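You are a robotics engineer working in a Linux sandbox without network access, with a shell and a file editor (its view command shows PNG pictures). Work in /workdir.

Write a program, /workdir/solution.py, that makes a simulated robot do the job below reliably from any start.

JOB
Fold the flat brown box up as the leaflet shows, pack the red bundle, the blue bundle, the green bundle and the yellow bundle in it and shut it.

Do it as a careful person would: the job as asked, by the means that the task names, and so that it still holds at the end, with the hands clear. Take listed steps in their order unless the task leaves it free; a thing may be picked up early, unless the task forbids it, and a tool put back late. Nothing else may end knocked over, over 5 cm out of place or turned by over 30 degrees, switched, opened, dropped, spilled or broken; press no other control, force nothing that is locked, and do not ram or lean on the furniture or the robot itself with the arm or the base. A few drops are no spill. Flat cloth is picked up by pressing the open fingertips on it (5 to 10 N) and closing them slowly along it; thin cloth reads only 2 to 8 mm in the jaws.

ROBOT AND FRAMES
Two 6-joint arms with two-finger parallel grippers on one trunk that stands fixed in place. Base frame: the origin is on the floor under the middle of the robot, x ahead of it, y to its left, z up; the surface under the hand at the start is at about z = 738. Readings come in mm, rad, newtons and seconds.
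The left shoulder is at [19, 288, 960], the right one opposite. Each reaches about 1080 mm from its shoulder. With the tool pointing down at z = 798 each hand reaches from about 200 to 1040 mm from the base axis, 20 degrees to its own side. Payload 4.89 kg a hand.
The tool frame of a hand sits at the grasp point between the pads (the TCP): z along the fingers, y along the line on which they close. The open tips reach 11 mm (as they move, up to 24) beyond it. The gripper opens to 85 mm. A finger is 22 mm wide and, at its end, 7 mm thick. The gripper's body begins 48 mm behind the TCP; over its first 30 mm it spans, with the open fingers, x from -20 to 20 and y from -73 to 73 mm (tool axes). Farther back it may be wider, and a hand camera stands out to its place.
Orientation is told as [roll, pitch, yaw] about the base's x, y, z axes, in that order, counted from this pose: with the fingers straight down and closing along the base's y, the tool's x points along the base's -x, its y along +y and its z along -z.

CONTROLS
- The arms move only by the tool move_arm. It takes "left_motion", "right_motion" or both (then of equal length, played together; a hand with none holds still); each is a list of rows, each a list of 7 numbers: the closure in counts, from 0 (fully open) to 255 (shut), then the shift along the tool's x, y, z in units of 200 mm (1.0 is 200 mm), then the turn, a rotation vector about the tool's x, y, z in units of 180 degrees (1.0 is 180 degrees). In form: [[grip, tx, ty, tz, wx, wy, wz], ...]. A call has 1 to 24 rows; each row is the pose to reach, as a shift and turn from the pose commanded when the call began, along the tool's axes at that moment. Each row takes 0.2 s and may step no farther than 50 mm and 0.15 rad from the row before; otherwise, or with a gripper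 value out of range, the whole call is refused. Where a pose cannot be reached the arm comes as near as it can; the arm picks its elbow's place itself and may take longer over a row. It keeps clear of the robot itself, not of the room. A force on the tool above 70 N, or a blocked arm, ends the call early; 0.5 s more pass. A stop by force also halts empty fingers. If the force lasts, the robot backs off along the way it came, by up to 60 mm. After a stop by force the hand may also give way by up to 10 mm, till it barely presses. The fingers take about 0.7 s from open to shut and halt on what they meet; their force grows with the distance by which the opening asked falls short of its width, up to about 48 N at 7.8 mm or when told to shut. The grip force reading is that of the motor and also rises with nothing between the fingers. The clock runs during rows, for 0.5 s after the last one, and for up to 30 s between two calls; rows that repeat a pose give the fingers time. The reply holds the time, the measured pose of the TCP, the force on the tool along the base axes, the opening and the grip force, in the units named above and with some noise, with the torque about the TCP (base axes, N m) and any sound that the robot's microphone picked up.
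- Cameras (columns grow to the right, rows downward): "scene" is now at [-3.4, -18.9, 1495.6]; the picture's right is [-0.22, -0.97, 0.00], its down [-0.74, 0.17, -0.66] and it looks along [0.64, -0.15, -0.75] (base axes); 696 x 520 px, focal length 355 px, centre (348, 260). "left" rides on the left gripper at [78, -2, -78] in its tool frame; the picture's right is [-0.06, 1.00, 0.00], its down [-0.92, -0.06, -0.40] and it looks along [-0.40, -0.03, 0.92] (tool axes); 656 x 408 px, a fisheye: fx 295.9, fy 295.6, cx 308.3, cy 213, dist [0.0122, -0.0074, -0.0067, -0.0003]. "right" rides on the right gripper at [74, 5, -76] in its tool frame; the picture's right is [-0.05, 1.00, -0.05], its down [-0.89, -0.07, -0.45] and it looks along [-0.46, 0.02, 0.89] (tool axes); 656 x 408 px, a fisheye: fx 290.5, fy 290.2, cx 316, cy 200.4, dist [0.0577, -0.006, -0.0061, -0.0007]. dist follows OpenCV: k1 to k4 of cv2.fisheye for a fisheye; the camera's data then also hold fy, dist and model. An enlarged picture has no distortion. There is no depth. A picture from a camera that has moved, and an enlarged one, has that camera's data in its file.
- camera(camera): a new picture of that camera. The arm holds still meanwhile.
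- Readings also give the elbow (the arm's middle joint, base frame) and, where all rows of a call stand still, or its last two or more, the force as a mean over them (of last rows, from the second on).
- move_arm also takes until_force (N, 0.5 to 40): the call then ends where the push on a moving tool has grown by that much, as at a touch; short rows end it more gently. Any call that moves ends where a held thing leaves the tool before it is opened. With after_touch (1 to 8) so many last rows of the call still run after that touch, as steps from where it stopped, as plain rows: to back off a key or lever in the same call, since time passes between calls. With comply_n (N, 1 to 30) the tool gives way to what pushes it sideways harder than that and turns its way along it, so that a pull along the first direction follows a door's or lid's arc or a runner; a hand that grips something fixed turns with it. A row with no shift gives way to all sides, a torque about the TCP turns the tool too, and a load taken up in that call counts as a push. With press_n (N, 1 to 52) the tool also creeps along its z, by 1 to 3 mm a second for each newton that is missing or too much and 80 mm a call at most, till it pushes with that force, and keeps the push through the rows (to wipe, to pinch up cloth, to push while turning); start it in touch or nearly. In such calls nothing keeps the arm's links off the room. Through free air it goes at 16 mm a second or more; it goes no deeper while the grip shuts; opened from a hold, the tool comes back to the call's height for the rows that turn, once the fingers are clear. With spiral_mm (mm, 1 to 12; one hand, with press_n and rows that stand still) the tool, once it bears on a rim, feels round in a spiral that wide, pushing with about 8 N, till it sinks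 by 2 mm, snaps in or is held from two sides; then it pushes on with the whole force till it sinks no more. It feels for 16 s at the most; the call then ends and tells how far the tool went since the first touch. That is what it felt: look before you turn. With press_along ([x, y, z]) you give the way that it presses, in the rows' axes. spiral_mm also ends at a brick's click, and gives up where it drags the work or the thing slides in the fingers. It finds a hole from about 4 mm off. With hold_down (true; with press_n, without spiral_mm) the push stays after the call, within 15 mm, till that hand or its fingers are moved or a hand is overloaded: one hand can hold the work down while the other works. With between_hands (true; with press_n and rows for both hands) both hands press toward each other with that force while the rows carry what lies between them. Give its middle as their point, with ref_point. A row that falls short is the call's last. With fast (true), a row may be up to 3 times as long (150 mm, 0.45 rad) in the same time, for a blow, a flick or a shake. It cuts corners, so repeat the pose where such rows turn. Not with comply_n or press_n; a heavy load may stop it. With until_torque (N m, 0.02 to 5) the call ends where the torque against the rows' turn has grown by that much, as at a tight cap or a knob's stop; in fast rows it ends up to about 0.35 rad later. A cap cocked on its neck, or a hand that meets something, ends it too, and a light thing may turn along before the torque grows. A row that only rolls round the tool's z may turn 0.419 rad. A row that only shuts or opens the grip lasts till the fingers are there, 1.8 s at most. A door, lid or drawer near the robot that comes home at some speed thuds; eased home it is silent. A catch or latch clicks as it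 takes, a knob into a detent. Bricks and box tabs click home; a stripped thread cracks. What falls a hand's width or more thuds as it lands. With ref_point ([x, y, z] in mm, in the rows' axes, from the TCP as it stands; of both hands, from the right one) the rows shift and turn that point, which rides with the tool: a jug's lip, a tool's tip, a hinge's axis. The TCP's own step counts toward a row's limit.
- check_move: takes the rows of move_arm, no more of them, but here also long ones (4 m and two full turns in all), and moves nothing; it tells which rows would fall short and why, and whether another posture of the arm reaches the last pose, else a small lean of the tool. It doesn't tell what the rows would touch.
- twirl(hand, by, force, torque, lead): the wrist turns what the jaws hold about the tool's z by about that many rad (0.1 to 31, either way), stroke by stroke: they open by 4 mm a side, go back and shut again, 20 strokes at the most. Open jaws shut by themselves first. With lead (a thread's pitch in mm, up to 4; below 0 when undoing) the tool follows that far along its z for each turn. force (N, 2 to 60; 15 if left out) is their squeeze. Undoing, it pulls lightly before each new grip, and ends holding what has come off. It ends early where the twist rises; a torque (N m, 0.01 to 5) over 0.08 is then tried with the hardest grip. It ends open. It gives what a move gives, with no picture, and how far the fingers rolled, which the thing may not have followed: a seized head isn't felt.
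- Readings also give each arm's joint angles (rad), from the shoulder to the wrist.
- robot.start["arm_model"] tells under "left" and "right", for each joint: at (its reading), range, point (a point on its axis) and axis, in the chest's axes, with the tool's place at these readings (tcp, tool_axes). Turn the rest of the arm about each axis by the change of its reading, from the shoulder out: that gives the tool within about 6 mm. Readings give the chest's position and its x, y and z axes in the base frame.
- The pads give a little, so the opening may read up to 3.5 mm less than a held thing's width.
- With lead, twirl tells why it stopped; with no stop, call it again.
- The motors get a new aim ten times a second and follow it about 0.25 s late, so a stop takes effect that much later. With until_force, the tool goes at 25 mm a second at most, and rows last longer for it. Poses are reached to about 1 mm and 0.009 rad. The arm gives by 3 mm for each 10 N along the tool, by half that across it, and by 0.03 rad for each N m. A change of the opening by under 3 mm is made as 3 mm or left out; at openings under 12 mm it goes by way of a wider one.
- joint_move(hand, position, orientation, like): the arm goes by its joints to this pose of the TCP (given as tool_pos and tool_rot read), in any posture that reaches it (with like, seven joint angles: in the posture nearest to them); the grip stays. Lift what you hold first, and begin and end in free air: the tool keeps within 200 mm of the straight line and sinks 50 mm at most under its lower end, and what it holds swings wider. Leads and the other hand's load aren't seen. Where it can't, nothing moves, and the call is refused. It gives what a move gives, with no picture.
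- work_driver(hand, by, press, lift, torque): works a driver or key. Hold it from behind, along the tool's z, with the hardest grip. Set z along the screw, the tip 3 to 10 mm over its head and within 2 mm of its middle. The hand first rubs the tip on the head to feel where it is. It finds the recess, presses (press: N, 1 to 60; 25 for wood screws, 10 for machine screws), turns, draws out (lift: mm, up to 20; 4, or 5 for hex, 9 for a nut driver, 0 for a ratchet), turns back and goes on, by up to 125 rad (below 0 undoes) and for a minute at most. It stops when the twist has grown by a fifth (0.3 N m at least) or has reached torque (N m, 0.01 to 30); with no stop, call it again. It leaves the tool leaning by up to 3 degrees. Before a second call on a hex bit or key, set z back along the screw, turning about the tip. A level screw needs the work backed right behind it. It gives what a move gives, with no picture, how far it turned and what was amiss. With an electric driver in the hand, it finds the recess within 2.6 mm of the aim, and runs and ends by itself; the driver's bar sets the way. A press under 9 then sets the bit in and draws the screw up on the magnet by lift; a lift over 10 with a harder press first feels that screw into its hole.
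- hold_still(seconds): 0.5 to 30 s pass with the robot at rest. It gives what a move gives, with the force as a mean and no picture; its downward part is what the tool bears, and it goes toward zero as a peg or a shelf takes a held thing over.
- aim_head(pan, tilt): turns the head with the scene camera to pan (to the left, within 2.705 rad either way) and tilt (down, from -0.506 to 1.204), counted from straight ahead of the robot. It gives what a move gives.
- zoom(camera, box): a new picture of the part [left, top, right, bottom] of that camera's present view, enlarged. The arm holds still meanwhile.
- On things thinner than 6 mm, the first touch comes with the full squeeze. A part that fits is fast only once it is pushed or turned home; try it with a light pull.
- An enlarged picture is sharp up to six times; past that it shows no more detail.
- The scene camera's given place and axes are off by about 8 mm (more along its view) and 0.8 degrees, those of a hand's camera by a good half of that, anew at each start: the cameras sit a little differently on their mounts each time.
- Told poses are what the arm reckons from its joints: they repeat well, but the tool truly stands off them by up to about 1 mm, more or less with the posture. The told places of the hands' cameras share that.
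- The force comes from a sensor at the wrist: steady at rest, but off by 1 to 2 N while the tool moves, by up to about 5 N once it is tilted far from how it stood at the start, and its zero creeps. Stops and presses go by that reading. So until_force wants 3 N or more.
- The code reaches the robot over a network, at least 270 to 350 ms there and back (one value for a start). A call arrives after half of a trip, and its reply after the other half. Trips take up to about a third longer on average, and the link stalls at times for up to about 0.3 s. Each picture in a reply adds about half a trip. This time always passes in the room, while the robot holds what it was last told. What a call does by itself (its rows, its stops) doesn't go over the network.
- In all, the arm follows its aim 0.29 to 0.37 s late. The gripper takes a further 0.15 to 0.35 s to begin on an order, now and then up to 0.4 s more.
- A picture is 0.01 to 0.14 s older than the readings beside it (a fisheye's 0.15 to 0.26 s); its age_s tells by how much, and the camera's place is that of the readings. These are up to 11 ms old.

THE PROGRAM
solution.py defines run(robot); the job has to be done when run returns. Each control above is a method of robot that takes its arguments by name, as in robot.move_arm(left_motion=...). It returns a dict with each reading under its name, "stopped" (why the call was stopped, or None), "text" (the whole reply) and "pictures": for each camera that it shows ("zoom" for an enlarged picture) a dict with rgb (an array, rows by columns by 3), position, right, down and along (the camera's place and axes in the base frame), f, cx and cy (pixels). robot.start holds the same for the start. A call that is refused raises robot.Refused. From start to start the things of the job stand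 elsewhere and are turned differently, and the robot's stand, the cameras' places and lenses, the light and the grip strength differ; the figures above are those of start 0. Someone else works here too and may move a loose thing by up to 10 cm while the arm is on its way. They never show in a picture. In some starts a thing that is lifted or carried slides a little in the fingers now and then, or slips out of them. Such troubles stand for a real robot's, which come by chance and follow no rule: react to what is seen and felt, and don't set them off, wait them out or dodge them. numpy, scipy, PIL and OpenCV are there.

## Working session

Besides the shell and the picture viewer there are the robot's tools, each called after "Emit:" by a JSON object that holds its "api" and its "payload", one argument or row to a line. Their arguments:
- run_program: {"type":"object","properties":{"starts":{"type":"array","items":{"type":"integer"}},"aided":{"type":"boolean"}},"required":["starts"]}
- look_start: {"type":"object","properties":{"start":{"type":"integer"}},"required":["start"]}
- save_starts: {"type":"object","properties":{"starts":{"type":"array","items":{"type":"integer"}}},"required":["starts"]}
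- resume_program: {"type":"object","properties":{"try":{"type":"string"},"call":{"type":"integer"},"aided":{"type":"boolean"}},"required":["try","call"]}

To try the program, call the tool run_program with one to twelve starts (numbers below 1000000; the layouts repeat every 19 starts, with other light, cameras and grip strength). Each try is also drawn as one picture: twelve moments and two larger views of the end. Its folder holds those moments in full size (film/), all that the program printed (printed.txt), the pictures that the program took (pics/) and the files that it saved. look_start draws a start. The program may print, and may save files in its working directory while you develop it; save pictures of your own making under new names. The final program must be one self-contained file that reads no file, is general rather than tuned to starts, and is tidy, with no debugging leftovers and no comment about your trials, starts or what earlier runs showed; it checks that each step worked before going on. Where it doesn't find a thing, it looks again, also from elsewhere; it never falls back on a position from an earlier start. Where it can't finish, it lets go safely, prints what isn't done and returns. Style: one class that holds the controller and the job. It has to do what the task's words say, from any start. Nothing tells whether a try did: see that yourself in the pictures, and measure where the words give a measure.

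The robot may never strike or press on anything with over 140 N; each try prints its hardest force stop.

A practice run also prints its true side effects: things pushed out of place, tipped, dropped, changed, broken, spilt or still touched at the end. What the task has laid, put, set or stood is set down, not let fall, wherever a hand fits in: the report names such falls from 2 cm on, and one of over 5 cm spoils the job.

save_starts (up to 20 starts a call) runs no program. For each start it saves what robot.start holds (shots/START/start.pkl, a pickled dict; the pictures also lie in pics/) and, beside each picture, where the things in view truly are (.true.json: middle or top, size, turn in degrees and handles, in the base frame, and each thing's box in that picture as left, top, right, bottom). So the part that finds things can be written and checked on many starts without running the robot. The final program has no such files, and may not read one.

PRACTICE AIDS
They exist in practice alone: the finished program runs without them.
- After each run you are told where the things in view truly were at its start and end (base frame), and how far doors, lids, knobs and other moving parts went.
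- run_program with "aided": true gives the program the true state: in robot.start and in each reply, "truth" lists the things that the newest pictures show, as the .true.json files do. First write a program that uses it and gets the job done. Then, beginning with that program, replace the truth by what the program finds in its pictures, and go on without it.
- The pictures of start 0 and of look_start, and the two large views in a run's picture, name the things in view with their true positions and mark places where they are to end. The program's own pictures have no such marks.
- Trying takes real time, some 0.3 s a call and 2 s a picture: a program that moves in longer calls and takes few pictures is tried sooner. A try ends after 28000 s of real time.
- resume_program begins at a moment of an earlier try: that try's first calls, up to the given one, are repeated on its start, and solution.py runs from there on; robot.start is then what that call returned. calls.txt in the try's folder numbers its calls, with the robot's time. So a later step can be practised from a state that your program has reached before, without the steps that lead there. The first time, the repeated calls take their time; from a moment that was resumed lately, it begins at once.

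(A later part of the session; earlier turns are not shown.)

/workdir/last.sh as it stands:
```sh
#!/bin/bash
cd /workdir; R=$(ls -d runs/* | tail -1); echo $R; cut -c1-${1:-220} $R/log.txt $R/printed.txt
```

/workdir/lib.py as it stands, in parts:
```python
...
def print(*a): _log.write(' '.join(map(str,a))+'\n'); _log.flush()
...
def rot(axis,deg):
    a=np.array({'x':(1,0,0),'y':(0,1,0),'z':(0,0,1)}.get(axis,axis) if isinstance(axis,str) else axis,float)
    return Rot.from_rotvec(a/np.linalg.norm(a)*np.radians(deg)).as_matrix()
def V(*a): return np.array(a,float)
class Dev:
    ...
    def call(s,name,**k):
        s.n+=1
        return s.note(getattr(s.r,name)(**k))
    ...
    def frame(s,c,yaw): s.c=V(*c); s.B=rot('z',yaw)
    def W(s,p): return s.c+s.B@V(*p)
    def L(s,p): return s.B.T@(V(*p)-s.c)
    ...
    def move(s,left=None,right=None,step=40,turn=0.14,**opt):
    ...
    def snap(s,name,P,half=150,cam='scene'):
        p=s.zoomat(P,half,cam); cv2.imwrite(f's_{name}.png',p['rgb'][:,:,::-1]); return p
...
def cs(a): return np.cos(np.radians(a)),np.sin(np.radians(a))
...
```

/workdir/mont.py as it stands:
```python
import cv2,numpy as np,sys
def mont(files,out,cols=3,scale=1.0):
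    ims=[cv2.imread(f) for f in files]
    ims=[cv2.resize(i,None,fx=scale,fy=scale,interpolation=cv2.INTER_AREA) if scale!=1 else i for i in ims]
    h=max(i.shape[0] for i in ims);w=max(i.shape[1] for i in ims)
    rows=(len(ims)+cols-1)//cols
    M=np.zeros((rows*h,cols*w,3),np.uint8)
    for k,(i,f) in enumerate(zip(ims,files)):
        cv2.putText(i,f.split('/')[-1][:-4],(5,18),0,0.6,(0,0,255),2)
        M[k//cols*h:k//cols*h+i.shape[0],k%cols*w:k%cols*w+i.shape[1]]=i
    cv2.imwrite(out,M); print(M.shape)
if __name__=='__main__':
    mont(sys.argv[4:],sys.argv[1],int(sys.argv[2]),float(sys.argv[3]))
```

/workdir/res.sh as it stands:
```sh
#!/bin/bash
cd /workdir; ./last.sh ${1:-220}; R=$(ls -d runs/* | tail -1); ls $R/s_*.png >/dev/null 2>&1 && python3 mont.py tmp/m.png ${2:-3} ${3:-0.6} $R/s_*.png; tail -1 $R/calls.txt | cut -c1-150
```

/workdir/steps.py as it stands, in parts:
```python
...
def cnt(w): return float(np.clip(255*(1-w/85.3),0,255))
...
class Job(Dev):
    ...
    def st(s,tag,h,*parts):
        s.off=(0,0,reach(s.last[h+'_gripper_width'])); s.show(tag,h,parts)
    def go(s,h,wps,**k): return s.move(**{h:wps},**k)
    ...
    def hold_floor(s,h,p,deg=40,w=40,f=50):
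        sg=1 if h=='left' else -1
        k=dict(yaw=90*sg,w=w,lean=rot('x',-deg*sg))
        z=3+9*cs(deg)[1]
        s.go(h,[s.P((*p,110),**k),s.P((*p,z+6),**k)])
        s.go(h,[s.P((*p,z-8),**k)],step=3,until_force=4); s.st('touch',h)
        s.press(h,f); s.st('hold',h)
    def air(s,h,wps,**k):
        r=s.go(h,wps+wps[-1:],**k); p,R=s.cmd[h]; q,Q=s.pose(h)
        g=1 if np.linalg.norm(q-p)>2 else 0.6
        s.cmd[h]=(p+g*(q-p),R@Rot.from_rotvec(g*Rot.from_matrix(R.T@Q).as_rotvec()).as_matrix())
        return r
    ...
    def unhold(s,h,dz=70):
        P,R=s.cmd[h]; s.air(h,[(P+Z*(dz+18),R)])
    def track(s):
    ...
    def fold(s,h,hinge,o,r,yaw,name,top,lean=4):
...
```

```bash
cd /workdir
sed -n '100,108p' runs/029_start0/calls.txt
cat > exp/e24.py <<'EOF'
def main(robot):
    s=Job(robot); s.frame([484.6,111.6,738],7.57)
    N=('back wall','lid','lid flap','left lid wing','right lid wing')
    s.go('left',[s.P((-80,280,80),-90),s.P((0,320,80),0)])
    s.fold('left',(0,277.4),Y,35,0,'lid flap',105,15)
    s.call('aim_head',pan=0.15,tilt=0.95)
    s.unhold('right',100)
    s.hold_floor('right',(0,15),f=25); s.track()
    h='left'; H=V(0,81.5,1.5)
    def pt(a,w,up=0): return s.P(H+rot('x',a)@(V(-91,225,16+up)-H),90,w,rot('x',a-50))
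    s.air(h,[s.P((-40,280,110),90,30),pt(0,30,60),pt(0,30)])
    s.go(h,[pt(0,0)]*3)
    s.go(h,[pt(a,0) for a in range(6,91,6)]); s.st('90',h,*N)
    s.call('hold_still',seconds=4)
    s.go(h,[pt(a,0) for a in range(84,53,-6)]+[pt(54,30)]*4+[pt(54,30,50)]); s.st('rel',h,*N)
    s.go(h,[s.P((-60,170,260),90,30),s.P((0,300,260),90,40,rot('x',-40))])
    h='right'; s.unhold(h,100); s.track()
    for c,yaw,x in (((639,-168,751),-31,63),((707,-208,751),173,21),((696,-357,751),179,-21)):
        c=s.L(c); yaw=yaw-7.6-90; yaw=(yaw+180)%180-180
        s.air(h,[s.P((0,-60,130),-90,60),s.P((*c[:2],130),yaw,60),s.P((*c[:2],6),yaw,60)])
        P,R=s.cmd[h];g=cnt(20); s.go(h,[(P+Z*4,R,g)]*3)
        q=lambda p,yaw: (*s.P(p,yaw,26)[:2],g)
        s.go(h,[q((*c[:2],110),yaw),q((x,0,110),-90),q((x,0,9),-90)])
        P,R=s.cmd[h]; s.go(h,[(P,R,cnt(33))]*3+[(P+Z*100,R)])
    k=dict(yaw=-90,w=36,lean=rot('x',55))
    s.air(h,[s.P((0,-10,100),**k),s.P((0,-10,48),**k)]); s.go(h,[s.P((0,-10,33),**k)],step=3); s.st('hold',h)
    h='left'; H=V(0,81.5,1.5); u=lambda a: V(0,*cs(a)); L=rot('x',-55)
    def pt(b,l,r=100,off=13): return s.P(H+43.2*u(b)+r*u(b+l)+off*u(b+l-90),90,40,L,11*Z)
    s.air(h,[pt(33,0,200),pt(33,0,122)])
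    s.go(h,[pt(b,0,122-(b-40)*.44) for b in range(40,91,10)]+[pt(90,a) for a in range(11,45,11)],step=25); s.st('44',h,*N)
    s.go('right',[s.P((0,-20,55),**k),s.P((0,-100,70),**k),s.P((0,-115,60),**k)]); s.st('off','right',*N)
    s.go(h,[pt(90,54),pt(90,64)],step=10); s.st('64',h,*N); s.track(); print('CALLS',s.n)
    gd=lambda l,f,c=25: s.P(H+43.2*u(90)+152.8*u(90+l)+c*u(90+l+f)+1.5*u(l+f),-90,40,rot('x',30),11*Y)
    s.air('right',[s.P((0,-125,85),-90,40,rot('x',30))])
    for f in (60,80,100): s.go('right',[gd(64,f)],step=5); s.st('guide','right',*N)
    s.snap('a',s.W((0,0,50)),160)
    for l in (69,74,78): s.move(left=[pt(90,l)],right=[gd(l,102,21)],step=4,until_force=20); s.st(l,h,*N)
    s.snap('b',s.W((0,0,50)),160)
    s.go('right',[s.P((0,-110,60),-90,40,rot('x',30))]); s.st('off','right',*N)
    s.go(h,[pt(90,a) for a in (84,88)],step=4,until_force=15); s.st('lid',h,*N)
    s.go(h,[pt(90,90,off=7)]*5,step=3); s.st('press',h,*N)
    s.call('hold_still',seconds=6)
    s.go(h,[pt(90,90,100,off=120)]*2,step=10); s.st('up',h,*N)
    s.call('hold_still',seconds=10); s.st('up',h,*N)
    s.snap('c',s.W((0,0,50)),160)
EOF
cat lib.py steps.py exp/e24.py > solution.py
```

```text
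100 261.6 s move_arm
101 266.2 s move_arm
102 273.0 s hold_still
103 276.0 s move_arm
104 279.7 s move_arm
105 281.5 s move_arm
106 284.3 s move_arm
107 286.4 s move_arm
108 288.4 s move_arm
```

Emit:
{"api": "resume_program", "payload": {
  "try": "029_start0",
  "call": 103,
  "aided": true
}}

```text
start 0: the program ran to its end; ended at 438 s after 58 calls; force stops 0; side effects: flat box flap is still touched; picture: runs/043_start0/film.png
truly, at the start (base frame, mm): flat brown box middle [481.0, 111.0, 740.0], turned 9.0 degrees; red bundle middle [639.0, -168.0, 751.0], turned -31.0 degrees; flat brown box inside top [481.0, 112.0, 741.0], turned 9.0 degrees; blue bundle middle [487.0, -483.0, 751.0], turned 57.0 degrees; green bundle middle [707.0, -208.0, 751.0], turned 173.0 degrees; yellow bundle middle [696.0, -357.0, 751.0], turned 179.0 degrees; flat brown box right side middle [598.0, 129.0, 740.0], turned to 0.0 degrees (shut 90.0, open 0.0); leaflet middle [783.0, 136.0, 871.0], turned -97.0 degrees; flat brown box right front ear middle [613.0, 25.0, 740.0], turned to -0.0 degrees (shut 90.0, open 0.0); flat brown box right back ear middle [582.0, 230.0, 740.0], turned to 0.0 degrees (shut 90.0, open 0.0); flat brown box front wall middle [497.0, 9.0, 740.0], turned to -0.0 degrees (shut 90.0, open 0.0); flat brown box back wall middle [465.0, 213.0, 740.0], turned to -0.0 degrees (shut 90.0, open 0.0); flat brown box wall top middle [500.0, -16.0, 740.0], turned to -0.0 degrees (shut 90.0, open 0.0); flat brown box inner wall middle [504.0, -40.0, 740.0], turned to 0.0 degrees (shut 90.0, open 0.0); flat brown box right lid wing middle [557.0, 329.0, 740.0], turned to 0.0 degrees (shut 90.0, open 0.0); flat brown box left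 side middle [364.0, 93.0, 740.0], turned to 0.0 degrees (shut 90.0, open 0.0)
truly, at the end (base frame, mm): flat brown box middle [487.0, 113.0, 740.0], turned 7.0 degrees; red bundle middle [551.0, 121.0, 754.0], turned 8.0 degrees; flat brown box inside top [486.0, 114.0, 741.0], turned 7.0 degrees; blue bundle middle [487.0, -483.0, 751.0], turned 57.0 degrees; green bundle middle [510.0, 113.0, 754.0], turned -173.0 degrees; yellow bundle middle [466.0, 109.0, 754.0], turned -173.0 degrees; flat brown box lid flap middle [491.0, 77.0, 895.0], turned to -12.4 degrees (shut 90.0, open 0.0); flat brown box wall top middle [497.0, 35.0, 783.0], turned to 88.7 degrees (shut 90.0, open 0.0); flat brown box front wall middle [497.0, 31.0, 761.0], turned to 89.3 degrees (shut 90.0, open 0.0); flat brown box inner wall middle [496.0, 39.0, 762.0], turned to 90.3 degrees (shut 90.0, open 0.0); flat brown box lid middle [482.0, 145.0, 832.0], turned to 61.9 degrees (shut 90.0, open 0.0); flat brown box left front ear middle [428.0, 26.0, 762.0], turned to 89.5 degrees (shut 90.0, open 0.0); flat brown box right front ear middle [566.0, 44.0, 762.0], turned to 89.5 degrees (shut 90.0, open 0.0); flat brown box right lid wing middle [572.0, 144.0, 821.0], turned to 101.4 degrees (shut 90.0, open 0.0); flat brown box left lid wing middle [393.0, 120.0, 821.0], turned to 90.3 degrees (shut 90.0, open 0.0); flat brown box left side middle [391.0, 100.0, 761.0], turned to 89.3 degrees (shut 90.0, open 0.0)
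truly, parts that move: flat brown box right side turns from 90 (shut) to 0 (open) degrees: 0 at the start, 0 to 150.8 on the way, 89.3 at the end; flat brown box right front ear turns from 90 (shut) to 0 (open) degrees: -0 at the start, -45.3 to 154 on the way, 89.5 at the end; flat brown box right back ear turns from 90 (shut) to 0 (open) degrees: 0 at the start, -45.3 to 153.9 on the way, 84.7 at the end; flat brown box front wall turns from 90 (shut) to 0 (open) degrees: -0 at the start, -0 to 91 on the way, 89.3 at the end; flat brown box back wall turns from 90 (shut) to 0 (open) degrees: -0 at the start, -0.1 to 90.6 on the way, 90.3 at the end; flat brown box wall top turns from 90 (shut) to 0 (open) degrees: -0 at the start, -0 to 97.5 on the way, 88.7 at the end; flat brown box inner wall turns from 90 (shut) to 0 (open) degrees: 0 at the start, 0 to 109.1 on the way, 90.3 at the end; flat brown box right lid wing turns from 90 (shut) to 0 (open) degrees: 0 at the start, 0 to 171.2 on the way, 101.4 at the end
```

```bash
cd /workdir && ./res.sh 220
```

```text
runs/043_start0
[3] edge t=284.3 l [  0.1 316.4   0. ] F[-2.2 19.9  4.1] w0.0 lf=-0.0 box[0.4 0.3 2. ] 8.0 t0
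[4] pried t=286.4 l [  0.1 306.1  24.2] F[-1.9 14.9  7.6] w0.0 lf=44.9 box[0.4 0.3 2. ] 8.0 t0
[5] rel t=288.4 l [  0.  327.2  21.9] F[ 0.3 -0.6  0.4] w0.0 lf=19.1 box[0.4 0.3 2. ] 8.0 t0
   track [484.8 111.5 738. ] 7.4 5
[7] over t=294.2 l [ -0.2 249.6  35.1] F[-0.7  3.1  2.9] w47.9 lf=100.8 box[0.2 0.4 2. ] 8.0 t0
[8] over t=301.0 l [ -0.2 249.3  35. ] F[-0.5  2.5  3. ] w47.9 lf=101.4 box[0.2 0.4 2. ] 8.0 t0
[9] rel t=303.4 l [  0.1 270.5  73.5] F[-0.2 -1.3  0.2] w47.5 lf=58.5 box[0.2 0.4 2. ] 8.0 t0
   !! short right [ -3.    3.4 -25.4]
[13] touch t=311.4 r [-0.  14.6 10.2] F[0.5 0.  0.1] w40.0 box[-0.9 -0.4  2. ] 8.0 t0
[14] hold t=312.9 r [ 0.2 14.7  9.6] F[-4.6 -1.4 25.1] w41.0 box[-0.9 -0.4  2. ] 8.0 t0
   track [484.4 111.  738. ] 7.6 5
[17] 90 t=323.8 l [-91.2  68.  145.2] F[-2.8  4.9 -0.5] w3.2 bw=88.1 l=2.6 lf=58.4 llw=90.1 rlw=101.6? box[0.7 0.9 2. ] 7.0 t0
[19] rel t=332.6 l [-90.9 113.9 155.4] F[ 1.2  0.9 -0.9] w29.9 bw=40.0 l=2.1? lf=58.4? llw=90.3 rlw=101.6? box[0.7 0.9 2. ] 7.0 t0
   >> 21 stopped in row 3 (right hand): the held thing left the tool; the commanded pose is now the | 
   track [485.4 111.2 738. ] 7.43 5
[36] hold t=384.9 r [ 1.1 -9.3 37.7] F[-1.4 -0.5 12.1] w36.0 box[ 0.6 -0.3  2. ] 7.0 t0
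[38] 44 t=392.1 l [  0.2  12.7 119.5] F[-1.1  0.4  3.1] w40.0 bw=39.9? l=43.6 lf=58.4 llw=90.3 rlw=101.5 box[ 0.6 -0.3  2. ] 7.0 t0
[39] off t=394.1 r [   0.2 -114.8   59.4] F[ 0.3  0.1 -0.6] w36.0 bw=90.6 l=43.0 lf=58.4 llw=90.3 rlw=101.5 box[ 0.4 -1.3  2. ] 7.0 t0
[40] 64 t=395.9 l [  0.8 -11.   94.7] F[-0.3 -0.8  3.8] w40.0 bw=90.6 l=63.1 lf=58.4 llw=90.3 rlw=101.4 box[ 0.8 -6.4  2. ] 8.0 t0
   track [487.3 105.  738. ] 7.39 3
CALLS 40
[42] guide t=400.4 r [ -0.7 -86.4  92.9] F[-0.9 -1.4 -0.2] w40.0 bw=90.5 l=63.2 lf=62.9 llw=90.3 rlw=101.4 box[-0.3  0.   2. ] 7.0 t0
[43] guide t=401.8 r [ -0.3 -81.   87.4] F[ 0.6 -2.1  0.6] w40.0 bw=90.1 l=64.5 lf=73.4 llw=90.3 rlw=101.4 box[0.1 3.  2. ] 7.0 t0
[44] guide t=403.1 r [ -0.5 -73.6  82.5] F[-0.2 -2.1 -0.2] w40.0 bw=89.9 l=66.7 lf=73.3 llw=90.3 rlw=101.4 box[ 0.1 11.1  2. ] 7.0 t0
[47] 69 t=406.0 l [  0.9 -15.2  86.7] F[-0.7 -0.6  3. ] w40.0 bw=90.6 l=72.1 lf=63.8 llw=90.3 rlw=101.4 box[ 0.1 11.1  2. ] 7.0 t0
[48] 74 t=407.8 l [  1.1 -19.5  78.9] F[-0.4 -0.7  2.5] w40.0 bw=90.6 l=77.5 lf=59.2 llw=90.3 rlw=101.4 box[ 0.2 12.1  2. ] 7.0 t0
[49] 78 t=409.4 l [  0.4 -22.6  72. ] F[-0.3 -0.5  1.5] w40.0 bw=90.5 l=81.0 lf=58.8 llw=90.3 rlw=101.4 box[ 0.2 12.1  2. ] 7.0 t0
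[51] off t=411.1 r [   0.  -110.2   60.6] F[-1.  -0.2 -0.9] w40.0 bw=90.3 l=80.9 lf=58.7 llw=90.3 rlw=101.4 box[ 0.2 12.1  2. ] 7.0 t0
[52] lid t=413.1 l [  0.5 -25.2  58.3] F[-1.   4.  13.6] w40.0 bw=90.3? l=87.5 lf=14.5 llw=90.3 rlw=101.4 box[ 0.1 11.1  2. ] 7.0 t0
[53] press t=415.7 l [  0.5 -25.2  54.2] F[-2.5  6.6 28. ] w40.7 bw=90.3? l=89.9 lf=-41.7 llw=90.3 rlw=101.4 box[-0.  10.1  2. ] 7.0 t0
   >> 55 stopped in row 4 (left hand): the held thing left the tool; the commanded pose is now the  | 
[56] up t=426.9 l [ -0.2 -27.5 158.6] F[-0.3 -1.7  1.1] w40.0 bw=90.3? l=61.9 lf=-12.5 llw=90.3 rlw=101.4 box[0.7 8.  2. ] 7.0 t0
[57] up t=437.8 l [ -0.3 -27.5 158.4] F[-0.3 -1.6  1.1] w40.0 bw=90.3? l=61.9 lf=-12.4 llw=90.3 rlw=101.4 box[0.7 8.  2. ] 7.0 t0
(312, 1254, 3)
161 438.1 s zoom
```

View /workdir/tmp/m.png

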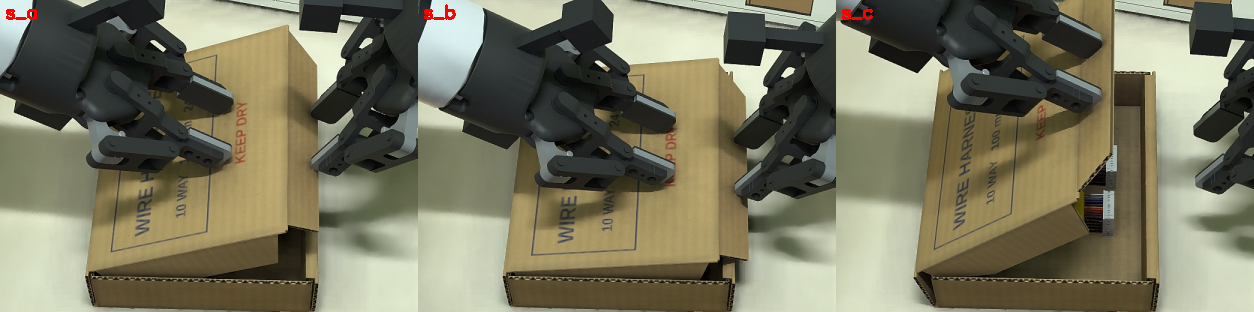

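```bash
cd /workdir
cat > exp/e25.py <<'EOF'
def main(robot):
    s=Job(robot); s.frame([485.4,111.2,738],7.43)
    N=('back wall','lid','lid flap')
    h='left'; H=V(0,81.5,1.5); u=lambda a: V(0,*cs(a))
    def pk(b,l,w,r=84,lean=55): return s.P(H+43.2*u(b)+r*u(b+l)+1.5*u(b+l-90),0,w,rot('x',-lean),-(w/2+6.5)*Y)
    def fk(l,dz=0): return s.P((0,84,34+dz),0,80,rot('x',l-98.3),40*Y)
    s.air(h,[s.P((0,320,240),0,20,rot('x',-45)),pk(28,0,20,200,60),pk(28,0,20,100,60)])
    s.go(h,[pk(b,0,20+(b-40)*1.2,100-(b-40)*.32) for b in range(40,91,10)]+[pk(90,a,80) for a in (12,24,36)]+[fk(46)],step=25); s.st('46',h,*N)
    k=dict(yaw=-90,w=36,lean=rot('x',55))
    s.go('right',[s.P((0,-20,55),**k),s.P((0,-100,70),**k),s.P((0,-115,60),**k)]); s.st('off','right',*N)
    s.go(h,[fk(54),fk(64)],step=10); s.st('64',h,*N); print('CALLS',s.n)
    gd=lambda l,f,c=25: s.P(H+Y+43.2*u(90)+152.8*u(90+l)+c*u(90+l+f)+1.5*u(l+f),-90,50,rot('x',30),11*Y)
    s.air('right',[s.P((0,-125,85),-90,50,rot('x',30))])
    for f in (60,80,100): s.go('right',[gd(64,f)],step=5); s.st('guide','right',*N)
    s.snap('a',s.W((0,0,50)),160)
    for l in (69,74,79): s.move(left=[fk(l)],right=[gd(l,104,21)],step=4,until_force=20); s.st(l,h,*N)
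    s.snap('b',s.W((0,0,50)),160)
    s.go('right',[s.P((0,-110,60),-90,50,rot('x',30))]); s.st('off','right',*N)
    s.go(h,[fk(a) for a in (84,88)],step=4,until_force=15); s.st('lid',h,*N)
    s.go(h,[fk(90,-5)]*5,step=3); s.st('press',h,*N)
    s.call('hold_still',seconds=6)
    s.go(h,[fk(90,100)]*2,step=10); s.st('up',h,*N)
    s.call('hold_still',seconds=10); s.st('up',h,*N)
    s.snap('c',s.W((0,0,50)),160)
EOF
cat lib.py steps.py exp/e25.py > solution.py
```

```text
(no output)
```

Emit:
{"api": "resume_program", "payload": {
  "try": "043_start0",
  "call": 139,
  "aided": true
}}

```text
start 0: the program ran to its end; ended at 439 s after 21 calls; force stops 0; side effects: flat box flap is still touched; picture: runs/044_start0/film.png
truly, at the start (base frame, mm): flat brown box middle [481.0, 111.0, 740.0], turned 9.0 degrees; red bundle middle [639.0, -168.0, 751.0], turned -31.0 degrees; flat brown box inside top [481.0, 112.0, 741.0], turned 9.0 degrees; blue bundle middle [487.0, -483.0, 751.0], turned 57.0 degrees; green bundle middle [707.0, -208.0, 751.0], turned 173.0 degrees; yellow bundle middle [696.0, -357.0, 751.0], turned 179.0 degrees; flat brown box right side middle [598.0, 129.0, 740.0], turned to 0.0 degrees (shut 90.0, open 0.0); leaflet middle [783.0, 136.0, 871.0], turned -97.0 degrees; flat brown box right front ear middle [613.0, 25.0, 740.0], turned to -0.0 degrees (shut 90.0, open 0.0); flat brown box right back ear middle [582.0, 230.0, 740.0], turned to 0.0 degrees (shut 90.0, open 0.0); flat brown box front wall middle [497.0, 9.0, 740.0], turned to -0.0 degrees (shut 90.0, open 0.0); flat brown box back wall middle [465.0, 213.0, 740.0], turned to -0.0 degrees (shut 90.0, open 0.0); flat brown box wall top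 middle [500.0, -16.0, 740.0], turned to -0.0 degrees (shut 90.0, open 0.0); flat brown box inner wall middle [504.0, -40.0, 740.0], turned to 0.0 degrees (shut 90.0, open 0.0); flat brown box right lid wing middle [557.0, 329.0, 740.0], turned to 0.0 degrees (shut 90.0, open 0.0); flat brown box left side middle [364.0, 93.0, 740.0], turned to 0.0 degrees (shut 90.0, open 0.0)
truly, at the end (base frame, mm): flat brown box middle [489.0, 96.0, 740.0], turned 8.0 degrees; blue bundle middle [487.0, -483.0, 751.0], turned 57.0 degrees; flat brown box lid flap middle [499.0, 17.0, 805.0], turned to 43.8 degrees (shut 90.0, open 0.0); flat brown box wall top middle [499.0, 18.0, 783.0], turned to 86.6 degrees (shut 90.0, open 0.0); flat brown box front wall middle [499.0, 15.0, 761.0], turned to 89.3 degrees (shut 90.0, open 0.0); flat brown box inner wall middle [498.0, 22.0, 762.0], turned to 92.4 degrees (shut 90.0, open 0.0); flat brown box left front ear middle [430.0, 9.0, 762.0], turned to 89.5 degrees (shut 90.0, open 0.0); flat brown box lid middle [487.0, 105.0, 798.0], turned to 82.2 degrees (shut 90.0, open 0.0); flat brown box back wall middle [477.0, 178.0, 761.0], turned to 85.9 degrees (shut 90.0, open 0.0); flat brown box right lid wing middle [576.0, 111.0, 783.0], turned to 101.1 degrees (shut 90.0, open 0.0); flat brown box left lid wing middle [397.0, 87.0, 783.0], turned to 90.3 degrees (shut 90.0, open 0.0); flat brown box left back ear middle [406.0, 164.0, 762.0], turned to 89.2 degrees (shut 90.0, open 0.0); flat brown box left side middle [393.0, 83.0, 761.0], turned to 89.3 degrees (shut 90.0, open 0.0); flat brown box right side middle [584.0, 109.0, 761.0], turned to 89.2 degrees (shut 90.0, open 0.0); leaflet middle [795.0, 136.0, 871.0],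 turned -95.0 degrees; yellow tray middle [569.0, 500.0, 749.0], turned -133.0 degrees
truly, parts that move: flat brown box right side turns from 90 (shut) to 0 (open) degrees: 0 at the start, 0 to 90.4 on the way, 89.2 at the end; flat brown box right front ear turns from 90 (shut) to 0 (open) degrees: -0 at the start, -0 to -0 on the way, -0 at the end; flat brown box right back ear turns from 90 (shut) to 0 (open) degrees: 0 at the start, 0 to 90 on the way, 89.2 at the end; flat brown box front wall turns from 90 (shut) to 0 (open) degrees: -0 at the start, -0 to 89.4 on the way, 89.3 at the end; flat brown box back wall turns from 90 (shut) to 0 (open) degrees: -0 at the start, -0.1 to 90.6 on the way, 85.9 at the end; flat brown box wall top turns from 90 (shut) to 0 (open) degrees: -0 at the start, -0 to 86.6 on the way, 86.6 at the end; flat brown box inner wall turns from 90 (shut) to 0 (open) degrees: 0 at the start, 0 to 92.4 on the way, 92.4 at the end; flat brown box right lid wing turns from 90 (shut) to 0 (open) degrees: 0 at the start, 0 to 101.6 on the way, 101.1 at the end
```

```bash
cd /workdir && ./res.sh 220
```

```text
runs/044_start0
[2] 46 t=393.4 l [ 1.1 59.8 66.3] F[-0.2  0.   3.8] w80.6 bw=90.6 l=40.7 lf=58.4 box[ 0.6 -0.3  2. ] 7.0 t0
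[3] off t=395.4 r [  -0.1 -114.8   55.2] F[-0.2  0.1 -1.2] w36.0 bw=90.6 l=40.3 lf=58.4 box[ 0.6 -0.3  2. ] 7.0 t0
[4] 64 t=396.9 l [ 0.6 50.7 57.1] F[-0.2  0.9  3.3] w80.3 bw=90.6 l=58.2 lf=58.4 box[ 0.7 -7.3  2. ] 8.0 t0
CALLS 4
[6] guide t=401.6 r [  0.1 -87.2  93.2] F[ 0.1 -3.6 -2.6] w50.0 bw=90.2 l=56.8 lf=65.1 box[ 0.7 -7.3  2. ] 8.0 t0
[7] guide t=403.0 r [  0.2 -81.8  87.5] F[-0.7 -4.3 -1.2] w50.0 bw=90.0 l=56.8 lf=78.5 box[ 0.7 -7.3  2. ] 8.0 t0
[8] guide t=404.4 r [  0.1 -73.9  82.7] F[-0.  -4.8 -2.3] w50.0 bw=89.5 l=56.8 lf=94.0 box[ 0.7 -7.3  2. ] 8.0 t0
[11] 69 t=407.0 l [ 1.1 49.8 58.5] F[-1.7  1.2 13. ] w82.4 bw=82.8 l=67.8 lf=89.3 box[ 0.7 -7.3  2. ] 8.0 t0
[12] 74 t=409.6 l [ 1.1 48.3 54.5] F[-1.5  1.4 10.1] w81.7 bw=83.9 l=71.7 lf=85.9 box[ 0.2 -3.3  2. ] 8.0 t0
[13] 79 t=411.4 l [ 0.9 47.  49.8] F[1.4 1.9 7.4] w81.4 bw=84.8 l=74.3 lf=87.7 box[ 0.2 -3.3  2. ] 8.0 t0
   >> 15 stopped in row 1 (left hand): the held thing left the tool; the commanded pose is now the  | 
[15] off t=413.1 r [  -0.1 -109.7   60. ] F[-0.3  0.3 -1. ] w50.0 bw=90.6 l=74.2 lf=58.8 box[ 0.8 -6.4  2. ] 8.0 t0
[16] lid t=414.5 l [ 0.3 44.4 42.6] F[-0.3 -0.3  5. ] w79.6 bw=90.6 l=84.5 lf=47.1 box[  0.5 -16.4   2. ] 8.0 t0
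[17] press t=416.9 l [ 0.9 42.4 40.3] F[-2.1 -3.3 12.9] w80.6 bw=88.8 l=88.3 lf=26.4 box[  1.6 -15.5   2. ] 8.0 t0
[19] up t=427.2 l [ -0.4  44.6 140.1] F[ 0.1 -0.5 -0.4] w79.2 bw=85.9 l=82.2 lf=43.8 box[  1.6 -15.5   2. ] 8.0 t0
[20] up t=438.0 l [ -0.4  44.6 140. ] F[ 0.1 -0.6 -0.3] w79.2 bw=85.9 l=82.2 lf=43.8 box[  1.6 -15.5   2. ] 8.0 t0
(312, 1254, 3)
160 438.4 s zoom
```

View /workdir/tmp/m.png

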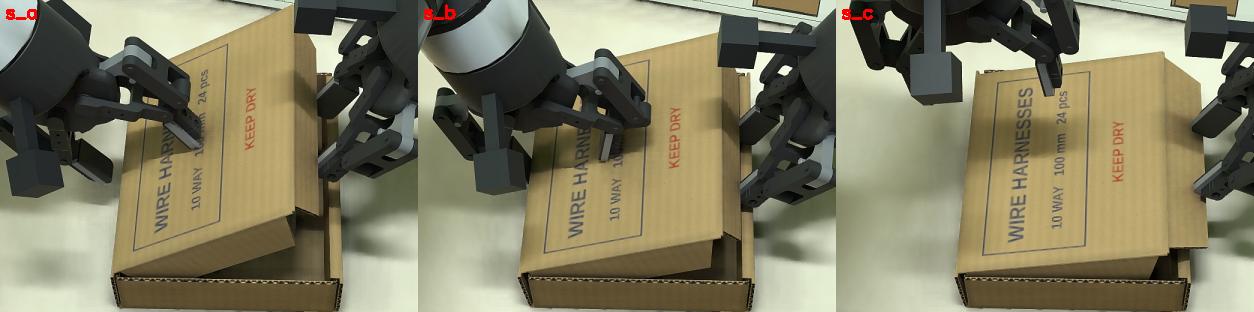

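```bash
cd /workdir
cat > exp/e26.py <<'EOF'
def main(robot):
    s=Job(robot); s.frame([485.4,111.2,738],7.43)
    N=('back wall','lid','lid flap')
    k=dict(yaw=-90,w=36,lean=rot('x',55))
    pl=lambda lean,z,y=-79: s.P((0,y,z),0,0,rot('x',lean),-6.5*Y)
    h='right'
    s.air(h,[s.P((0,-20,70),**k),s.P((0,-80,100),**k),pl(58,90),pl(58,52)])
    s.go(h,[pl(58,37)]*2,step=3); s.st('plant',h); print('CALLS',s.n)
    h='left'; H=V(0,81.5,1.5); u=lambda a: V(0,*cs(a)); L=rot('x',-55)
    def pt(b,l,r=100,off=13): return s.P(H+43.2*u(b)+r*u(b+l)+off*u(b+l-90),90,40,L,11*Z)
    s.air(h,[pt(33,0,200),pt(33,0,122)])
    s.go(h,[pt(b,0,122-(b-40)*.44) for b in range(40,91,10)]+[pt(90,a) for a in range(12,63,10)],step=25); s.st('62',h,*N); s.st('  ','right')
    s.snap('a',s.W((0,-50,70)),120); print('CALLS',s.n)
    for a in (45,36,28,20): s.go('right',[pl(b,37) for b in (a+6,a+3,a)]); s.st('lean%d'%a,'right',*N)
    s.snap('b',s.W((0,-50,70)),120)
    for l,a in ((66,21),(70,23),(74,27),(78,32),(81,38)): s.move(left=[pt(90,l-2),pt(90,l)],right=[pl(a,37)],step=4); s.st(l,h,*N); s.st('  ','right')
    s.snap('c',s.W((0,-50,70)),120)
    s.go('right',[pl(40,50),pl(40,55,-130)],step=10); s.st('off','right',*N)
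    s.go(h,[pt(90,a) for a in (84,88)],step=4,until_force=15); s.st('lid',h,*N)
    s.go(h,[pt(90,90,off=7)]*5,step=3); s.st('press',h,*N)
    s.call('hold_still',seconds=6)
    s.go(h,[pt(90,90,100,off=120)]*2,step=10); s.st('up',h,*N)
    s.call('hold_still',seconds=10); s.st('up',h,*N)
    s.snap('d',s.W((0,0,50)),160)
EOF
cat lib.py steps.py exp/e26.py > solution.py
```

```text
(no output)
```

Emit:
{"api": "resume_program", "payload": {
  "try": "043_start0",
  "call": 139,
  "aided": true
}}

```text
start 0: the program ran to its end; ended at 444 s after 24 calls; force stops 0; side effects: none; picture: runs/045_start0/film.png
truly, at the start (base frame, mm): flat brown box middle [481.0, 111.0, 740.0], turned 9.0 degrees; red bundle middle [639.0, -168.0, 751.0], turned -31.0 degrees; flat brown box inside top [481.0, 112.0, 741.0], turned 9.0 degrees; blue bundle middle [487.0, -483.0, 751.0], turned 57.0 degrees; green bundle middle [707.0, -208.0, 751.0], turned 173.0 degrees; yellow bundle middle [696.0, -357.0, 751.0], turned 179.0 degrees; flat brown box right side middle [598.0, 129.0, 740.0], turned to 0.0 degrees (shut 90.0, open 0.0); leaflet middle [783.0, 136.0, 871.0], turned -97.0 degrees; flat brown box right front ear middle [613.0, 25.0, 740.0], turned to -0.0 degrees (shut 90.0, open 0.0); flat brown box right back ear middle [582.0, 230.0, 740.0], turned to 0.0 degrees (shut 90.0, open 0.0); flat brown box front wall middle [497.0, 9.0, 740.0], turned to -0.0 degrees (shut 90.0, open 0.0); flat brown box back wall middle [465.0, 213.0, 740.0], turned to -0.0 degrees (shut 90.0, open 0.0); flat brown box wall top middle [500.0, -16.0, 740.0], turned to -0.0 degrees (shut 90.0, open 0.0); flat brown box inner wall middle [504.0, -40.0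, 740.0], turned to 0.0 degrees (shut 90.0, open 0.0); flat brown box right lid wing middle [557.0, 329.0, 740.0], turned to 0.0 degrees (shut 90.0, open 0.0); flat brown box left side middle [364.0, 93.0, 740.0], turned to 0.0 degrees (shut 90.0, open 0.0)
truly, at the end (base frame, mm): flat brown box middle [487.0, 110.0, 740.0], turned 8.0 degrees; red bundle middle [551.0, 118.0, 754.0], turned 8.0 degrees; flat brown box inside top [487.0, 112.0, 741.0], turned 8.0 degrees; blue bundle middle [487.0, -483.0, 751.0], turned 57.0 degrees; green bundle middle [510.0, 112.0, 754.0], turned -173.0 degrees; yellow bundle middle [466.0, 108.0, 754.0], turned -173.0 degrees; flat brown box wall top middle [497.0, 32.0, 783.0], turned to 91.1 degrees (shut 90.0, open 0.0); flat brown box front wall middle [498.0, 29.0, 761.0], turned to 89.3 degrees (shut 90.0, open 0.0); flat brown box inner wall middle [497.0, 36.0, 762.0], turned to 88.0 degrees (shut 90.0, open 0.0); flat brown box lid flap middle [496.0, 41.0, 759.0], turned to 84.4 degrees (shut 90.0, open 0.0); flat brown box left front ear middle [428.0, 23.0, 761.0], turned to 89.5 degrees (shut 90.0, open 0.0); flat brown box lid middle [486.0, 117.0, 779.0], turned to 95.2 degrees (shut 90.0, open 0.0); flat brown box right lid wing middle [574.0, 127.0, 763.0], turned to 101.1 degrees (shut 90.0, open 0.0); flat brown box left lid wing middle [395.0, 103.0, 763.0], turned to 90.3 degrees (shut 90.0, open 0.0); flat brown box back wall middle [476.0, 192.0, 761.0], turned to 87.3 degrees (shut 90.0, open 0.0); flat brown box left side middle [391.0, 97.0, 761.0], turned to 89.6 degrees (shut 90.0, open 0.0)
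truly, parts that move: flat brown box right side turns from 90 (shut) to 0 (open) degrees: 0 at the start, 0 to 89.6 on the way, 89.6 at the end; flat brown box right front ear turns from 90 (shut) to 0 (open) degrees: -0 at the start, -0 to -0 on the way, -0 at the end; flat brown box right back ear turns from 90 (shut) to 0 (open) degrees: 0 at the start, 0 to 84.7 on the way, 84.7 at the end; flat brown box front wall turns from 90 (shut) to 0 (open) degrees: -0 at the start, -0 to 90.5 on the way, 89.3 at the end; flat brown box back wall turns from 90 (shut) to 0 (open) degrees: -0 at the start, -0 to 90.6 on the way, 87.3 at the end; flat brown box wall top turns from 90 (shut) to 0 (open) degrees: -0 at the start, -0 to 91.1 on the way, 91.1 at the end; flat brown box inner wall turns from 90 (shut) to 0 (open) degrees: 0 at the start, 0 to 92.4 on the way, 88 at the end; flat brown box right lid wing turns from 90 (shut) to 0 (open) degrees: 0 at the start, 0 to 101.5 on the way, 101.1 at the end
```

```bash
cd /workdir && ./res.sh 220 2 0.7
```

```text
runs/045_start0
[2] plant t=391.6 r [ -0.3 -75.4  48.7] F[-5.7 -0.7 16.3] w0.0 box[ 0.6 -0.3  2. ] 7.0 t0
CALLS 2
[4] 62 t=399.2 l [ 0.4 -8.8 97.3] F[-0.6  0.1  2.6] w40.0 bw=90.6 l=62.8 lf=58.4 box[ 0.6 -0.3  2. ] 7.0 t0
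[4]    t=399.2 r [ -0.1 -75.4  48.8] F[-3.1  0.3 15.3] w0.0 box[ 0.6 -0.3  2. ] 7.0 t0
CALLS 6
[7] lean45 t=401.8 r [  0.  -75.1  48.1] F[-2.5 -0.4 15.3] w0.0 bw=90.6 l=62.7 lf=58.4 box[ 0.6 -0.3  2. ] 7.0 t0
[8] lean36 t=403.4 r [ -0.  -74.5  47.5] F[-2.8 -1.9 14.9] w0.0 bw=90.6 l=62.6 lf=66.1 box[ 0.6 -0.3  2. ] 7.0 t0
[9] lean28 t=404.9 r [ -0.  -74.2  47.1] F[-4.2 -3.5 14.8] w0.0 bw=90.5 l=62.7 lf=75.5 box[ 0.6 -0.3  2. ] 7.0 t0
[10] lean20 t=406.5 r [  0.  -73.5  46.5] F[-4.1 -3.6 15.9] w0.0 bw=85.4 l=68.5 lf=82.3 box[ 0.6 -0.3  2. ] 7.0 t0
[12] 66 t=408.5 l [  0.8 -10.   97. ] F[-2.5  8.9 18.8] w40.7 bw=87.4 l=66.7 lf=82.6 box[ 0.6 -0.3  2. ] 7.0 t0
[12]    t=408.5 r [  0.2 -74.4  46.2] F[-2.6 -5.9 14.7] w0.0 box[ 0.6 -0.3  2. ] 7.0 t0
[13] 70 t=409.9 l [  0.7 -15.1  87.5] F[-1.1  4.   9.6] w40.0 bw=90.6 l=69.4 lf=104.5 box[ 1.6 -0.4  2. ] 7.0 t0
[13]    t=409.9 r [  0.2 -74.3  46.1] F[-3.8 -4.2 15.6] w0.0 box[ 1.6 -0.4  2. ] 7.0 t0
[14] 74 t=411.2 l [  0.7 -18.3  80. ] F[-0.   2.8  5.9] w40.0 bw=90.6 l=74.4 lf=105.9 box[ 1.6 -0.4  2. ] 7.0 t0
[14]    t=411.2 r [  0.1 -74.1  46.6] F[-4.2 -3.2 16.2] w0.0 box[ 1.6 -0.4  2. ] 7.0 t0
[15] 78 t=412.6 l [  0.3 -20.4  74.1] F[-0.7  5.3  9.2] w40.0 bw=90.6 l=78.0 lf=106.6 box[ 1.6 -0.4  2. ] 7.0 t0
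[15]    t=412.6 r [  0.  -74.6  46.9] F[-3.9 -3.5 14. ] w0.0 box[ 1.6 -0.4  2. ] 7.0 t0
[16] 81 t=414.0 l [  0.6 -21.2  69.8] F[-1.1  6.  11.3] w40.3 bw=90.0 l=81.0 lf=103.5 box[ 1.6 -0.4  2. ] 7.0 t0
[16]    t=414.0 r [  0.1 -74.8  47.3] F[-1.9 -0.8 12.7] w0.0 box[ 1.6 -0.4  2. ] 7.0 t0
[18] off t=417.1 r [   0.7 -125.7   59.1] F[-0.3  0.4 -0.8] w0.0 bw=86.4 l=86.5 lf=89.9 box[ 1.4 -1.4  2. ] 8.0 t0
[19] lid t=418.9 l [  0.9 -26.1  55.1] F[-0.2 -0.5  2.9] w40.0 bw=87.1 l=92.8 lf=86.6 box[ 1.4 -1.4  2. ] 8.0 t0
[20] press t=421.6 l [  0.8 -26.8  50.2] F[-1.7 -0.5 16.9] w40.0 bw=88.1 l=94.4 lf=85.3 box[ 1.4 -1.4  2. ] 8.0 t0
[22] up t=432.0 l [  0.7 -26.5 158.2] F[ 0.2 -0.9  0.9] w40.0 bw=87.3 l=95.2 lf=84.4 box[ 1.4 -1.4  2. ] 8.0 t0
[23] up t=442.9 l [  0.7 -26.5 158.1] F[ 0.2 -0.9  1.1] w40.0 bw=87.3 l=95.2 lf=84.4 box[ 1.4 -1.4  2. ] 8.0 t0
(728, 974, 3)
163 443.2 s zoom
```

View /workdir/tmp/m.png

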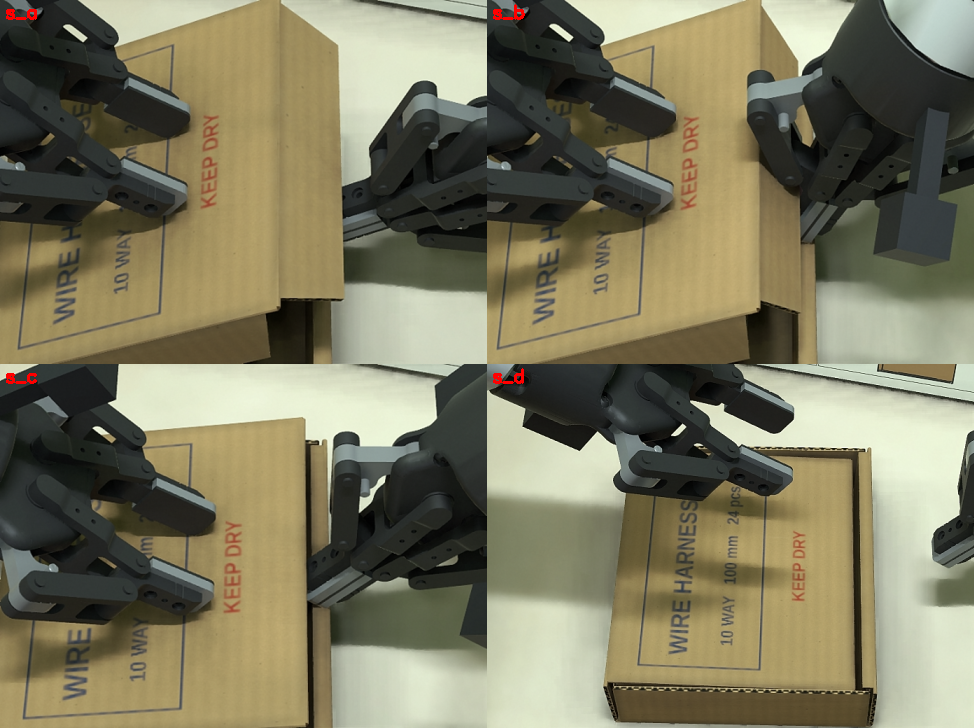

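```bash
cd /workdir
python3 - <<'EOF'
import glob,cv2,numpy as np
ims=[]
for i in range(19):
    d=glob.glob(f'runs/03[23]_start{i}')[0]; f=sorted(glob.glob(d+'/pics/*_scene.png'))[1]
    im=cv2.imread(f)[70:400,20:696]; im=cv2.resize(im,None,fx=.68,fy=.68,interpolation=cv2.INTER_AREA); cv2.putText(im,str(i),(5,25),0,.9,(0,0,255),2); ims.append(im)
ims.append(ims[0]*0)
cv2.imwrite('tmp/m.png',np.vstack([np.hstack(ims[k:k+4]) for k in range(0,20,4)]))
EOF
```

```text
(no output)
```

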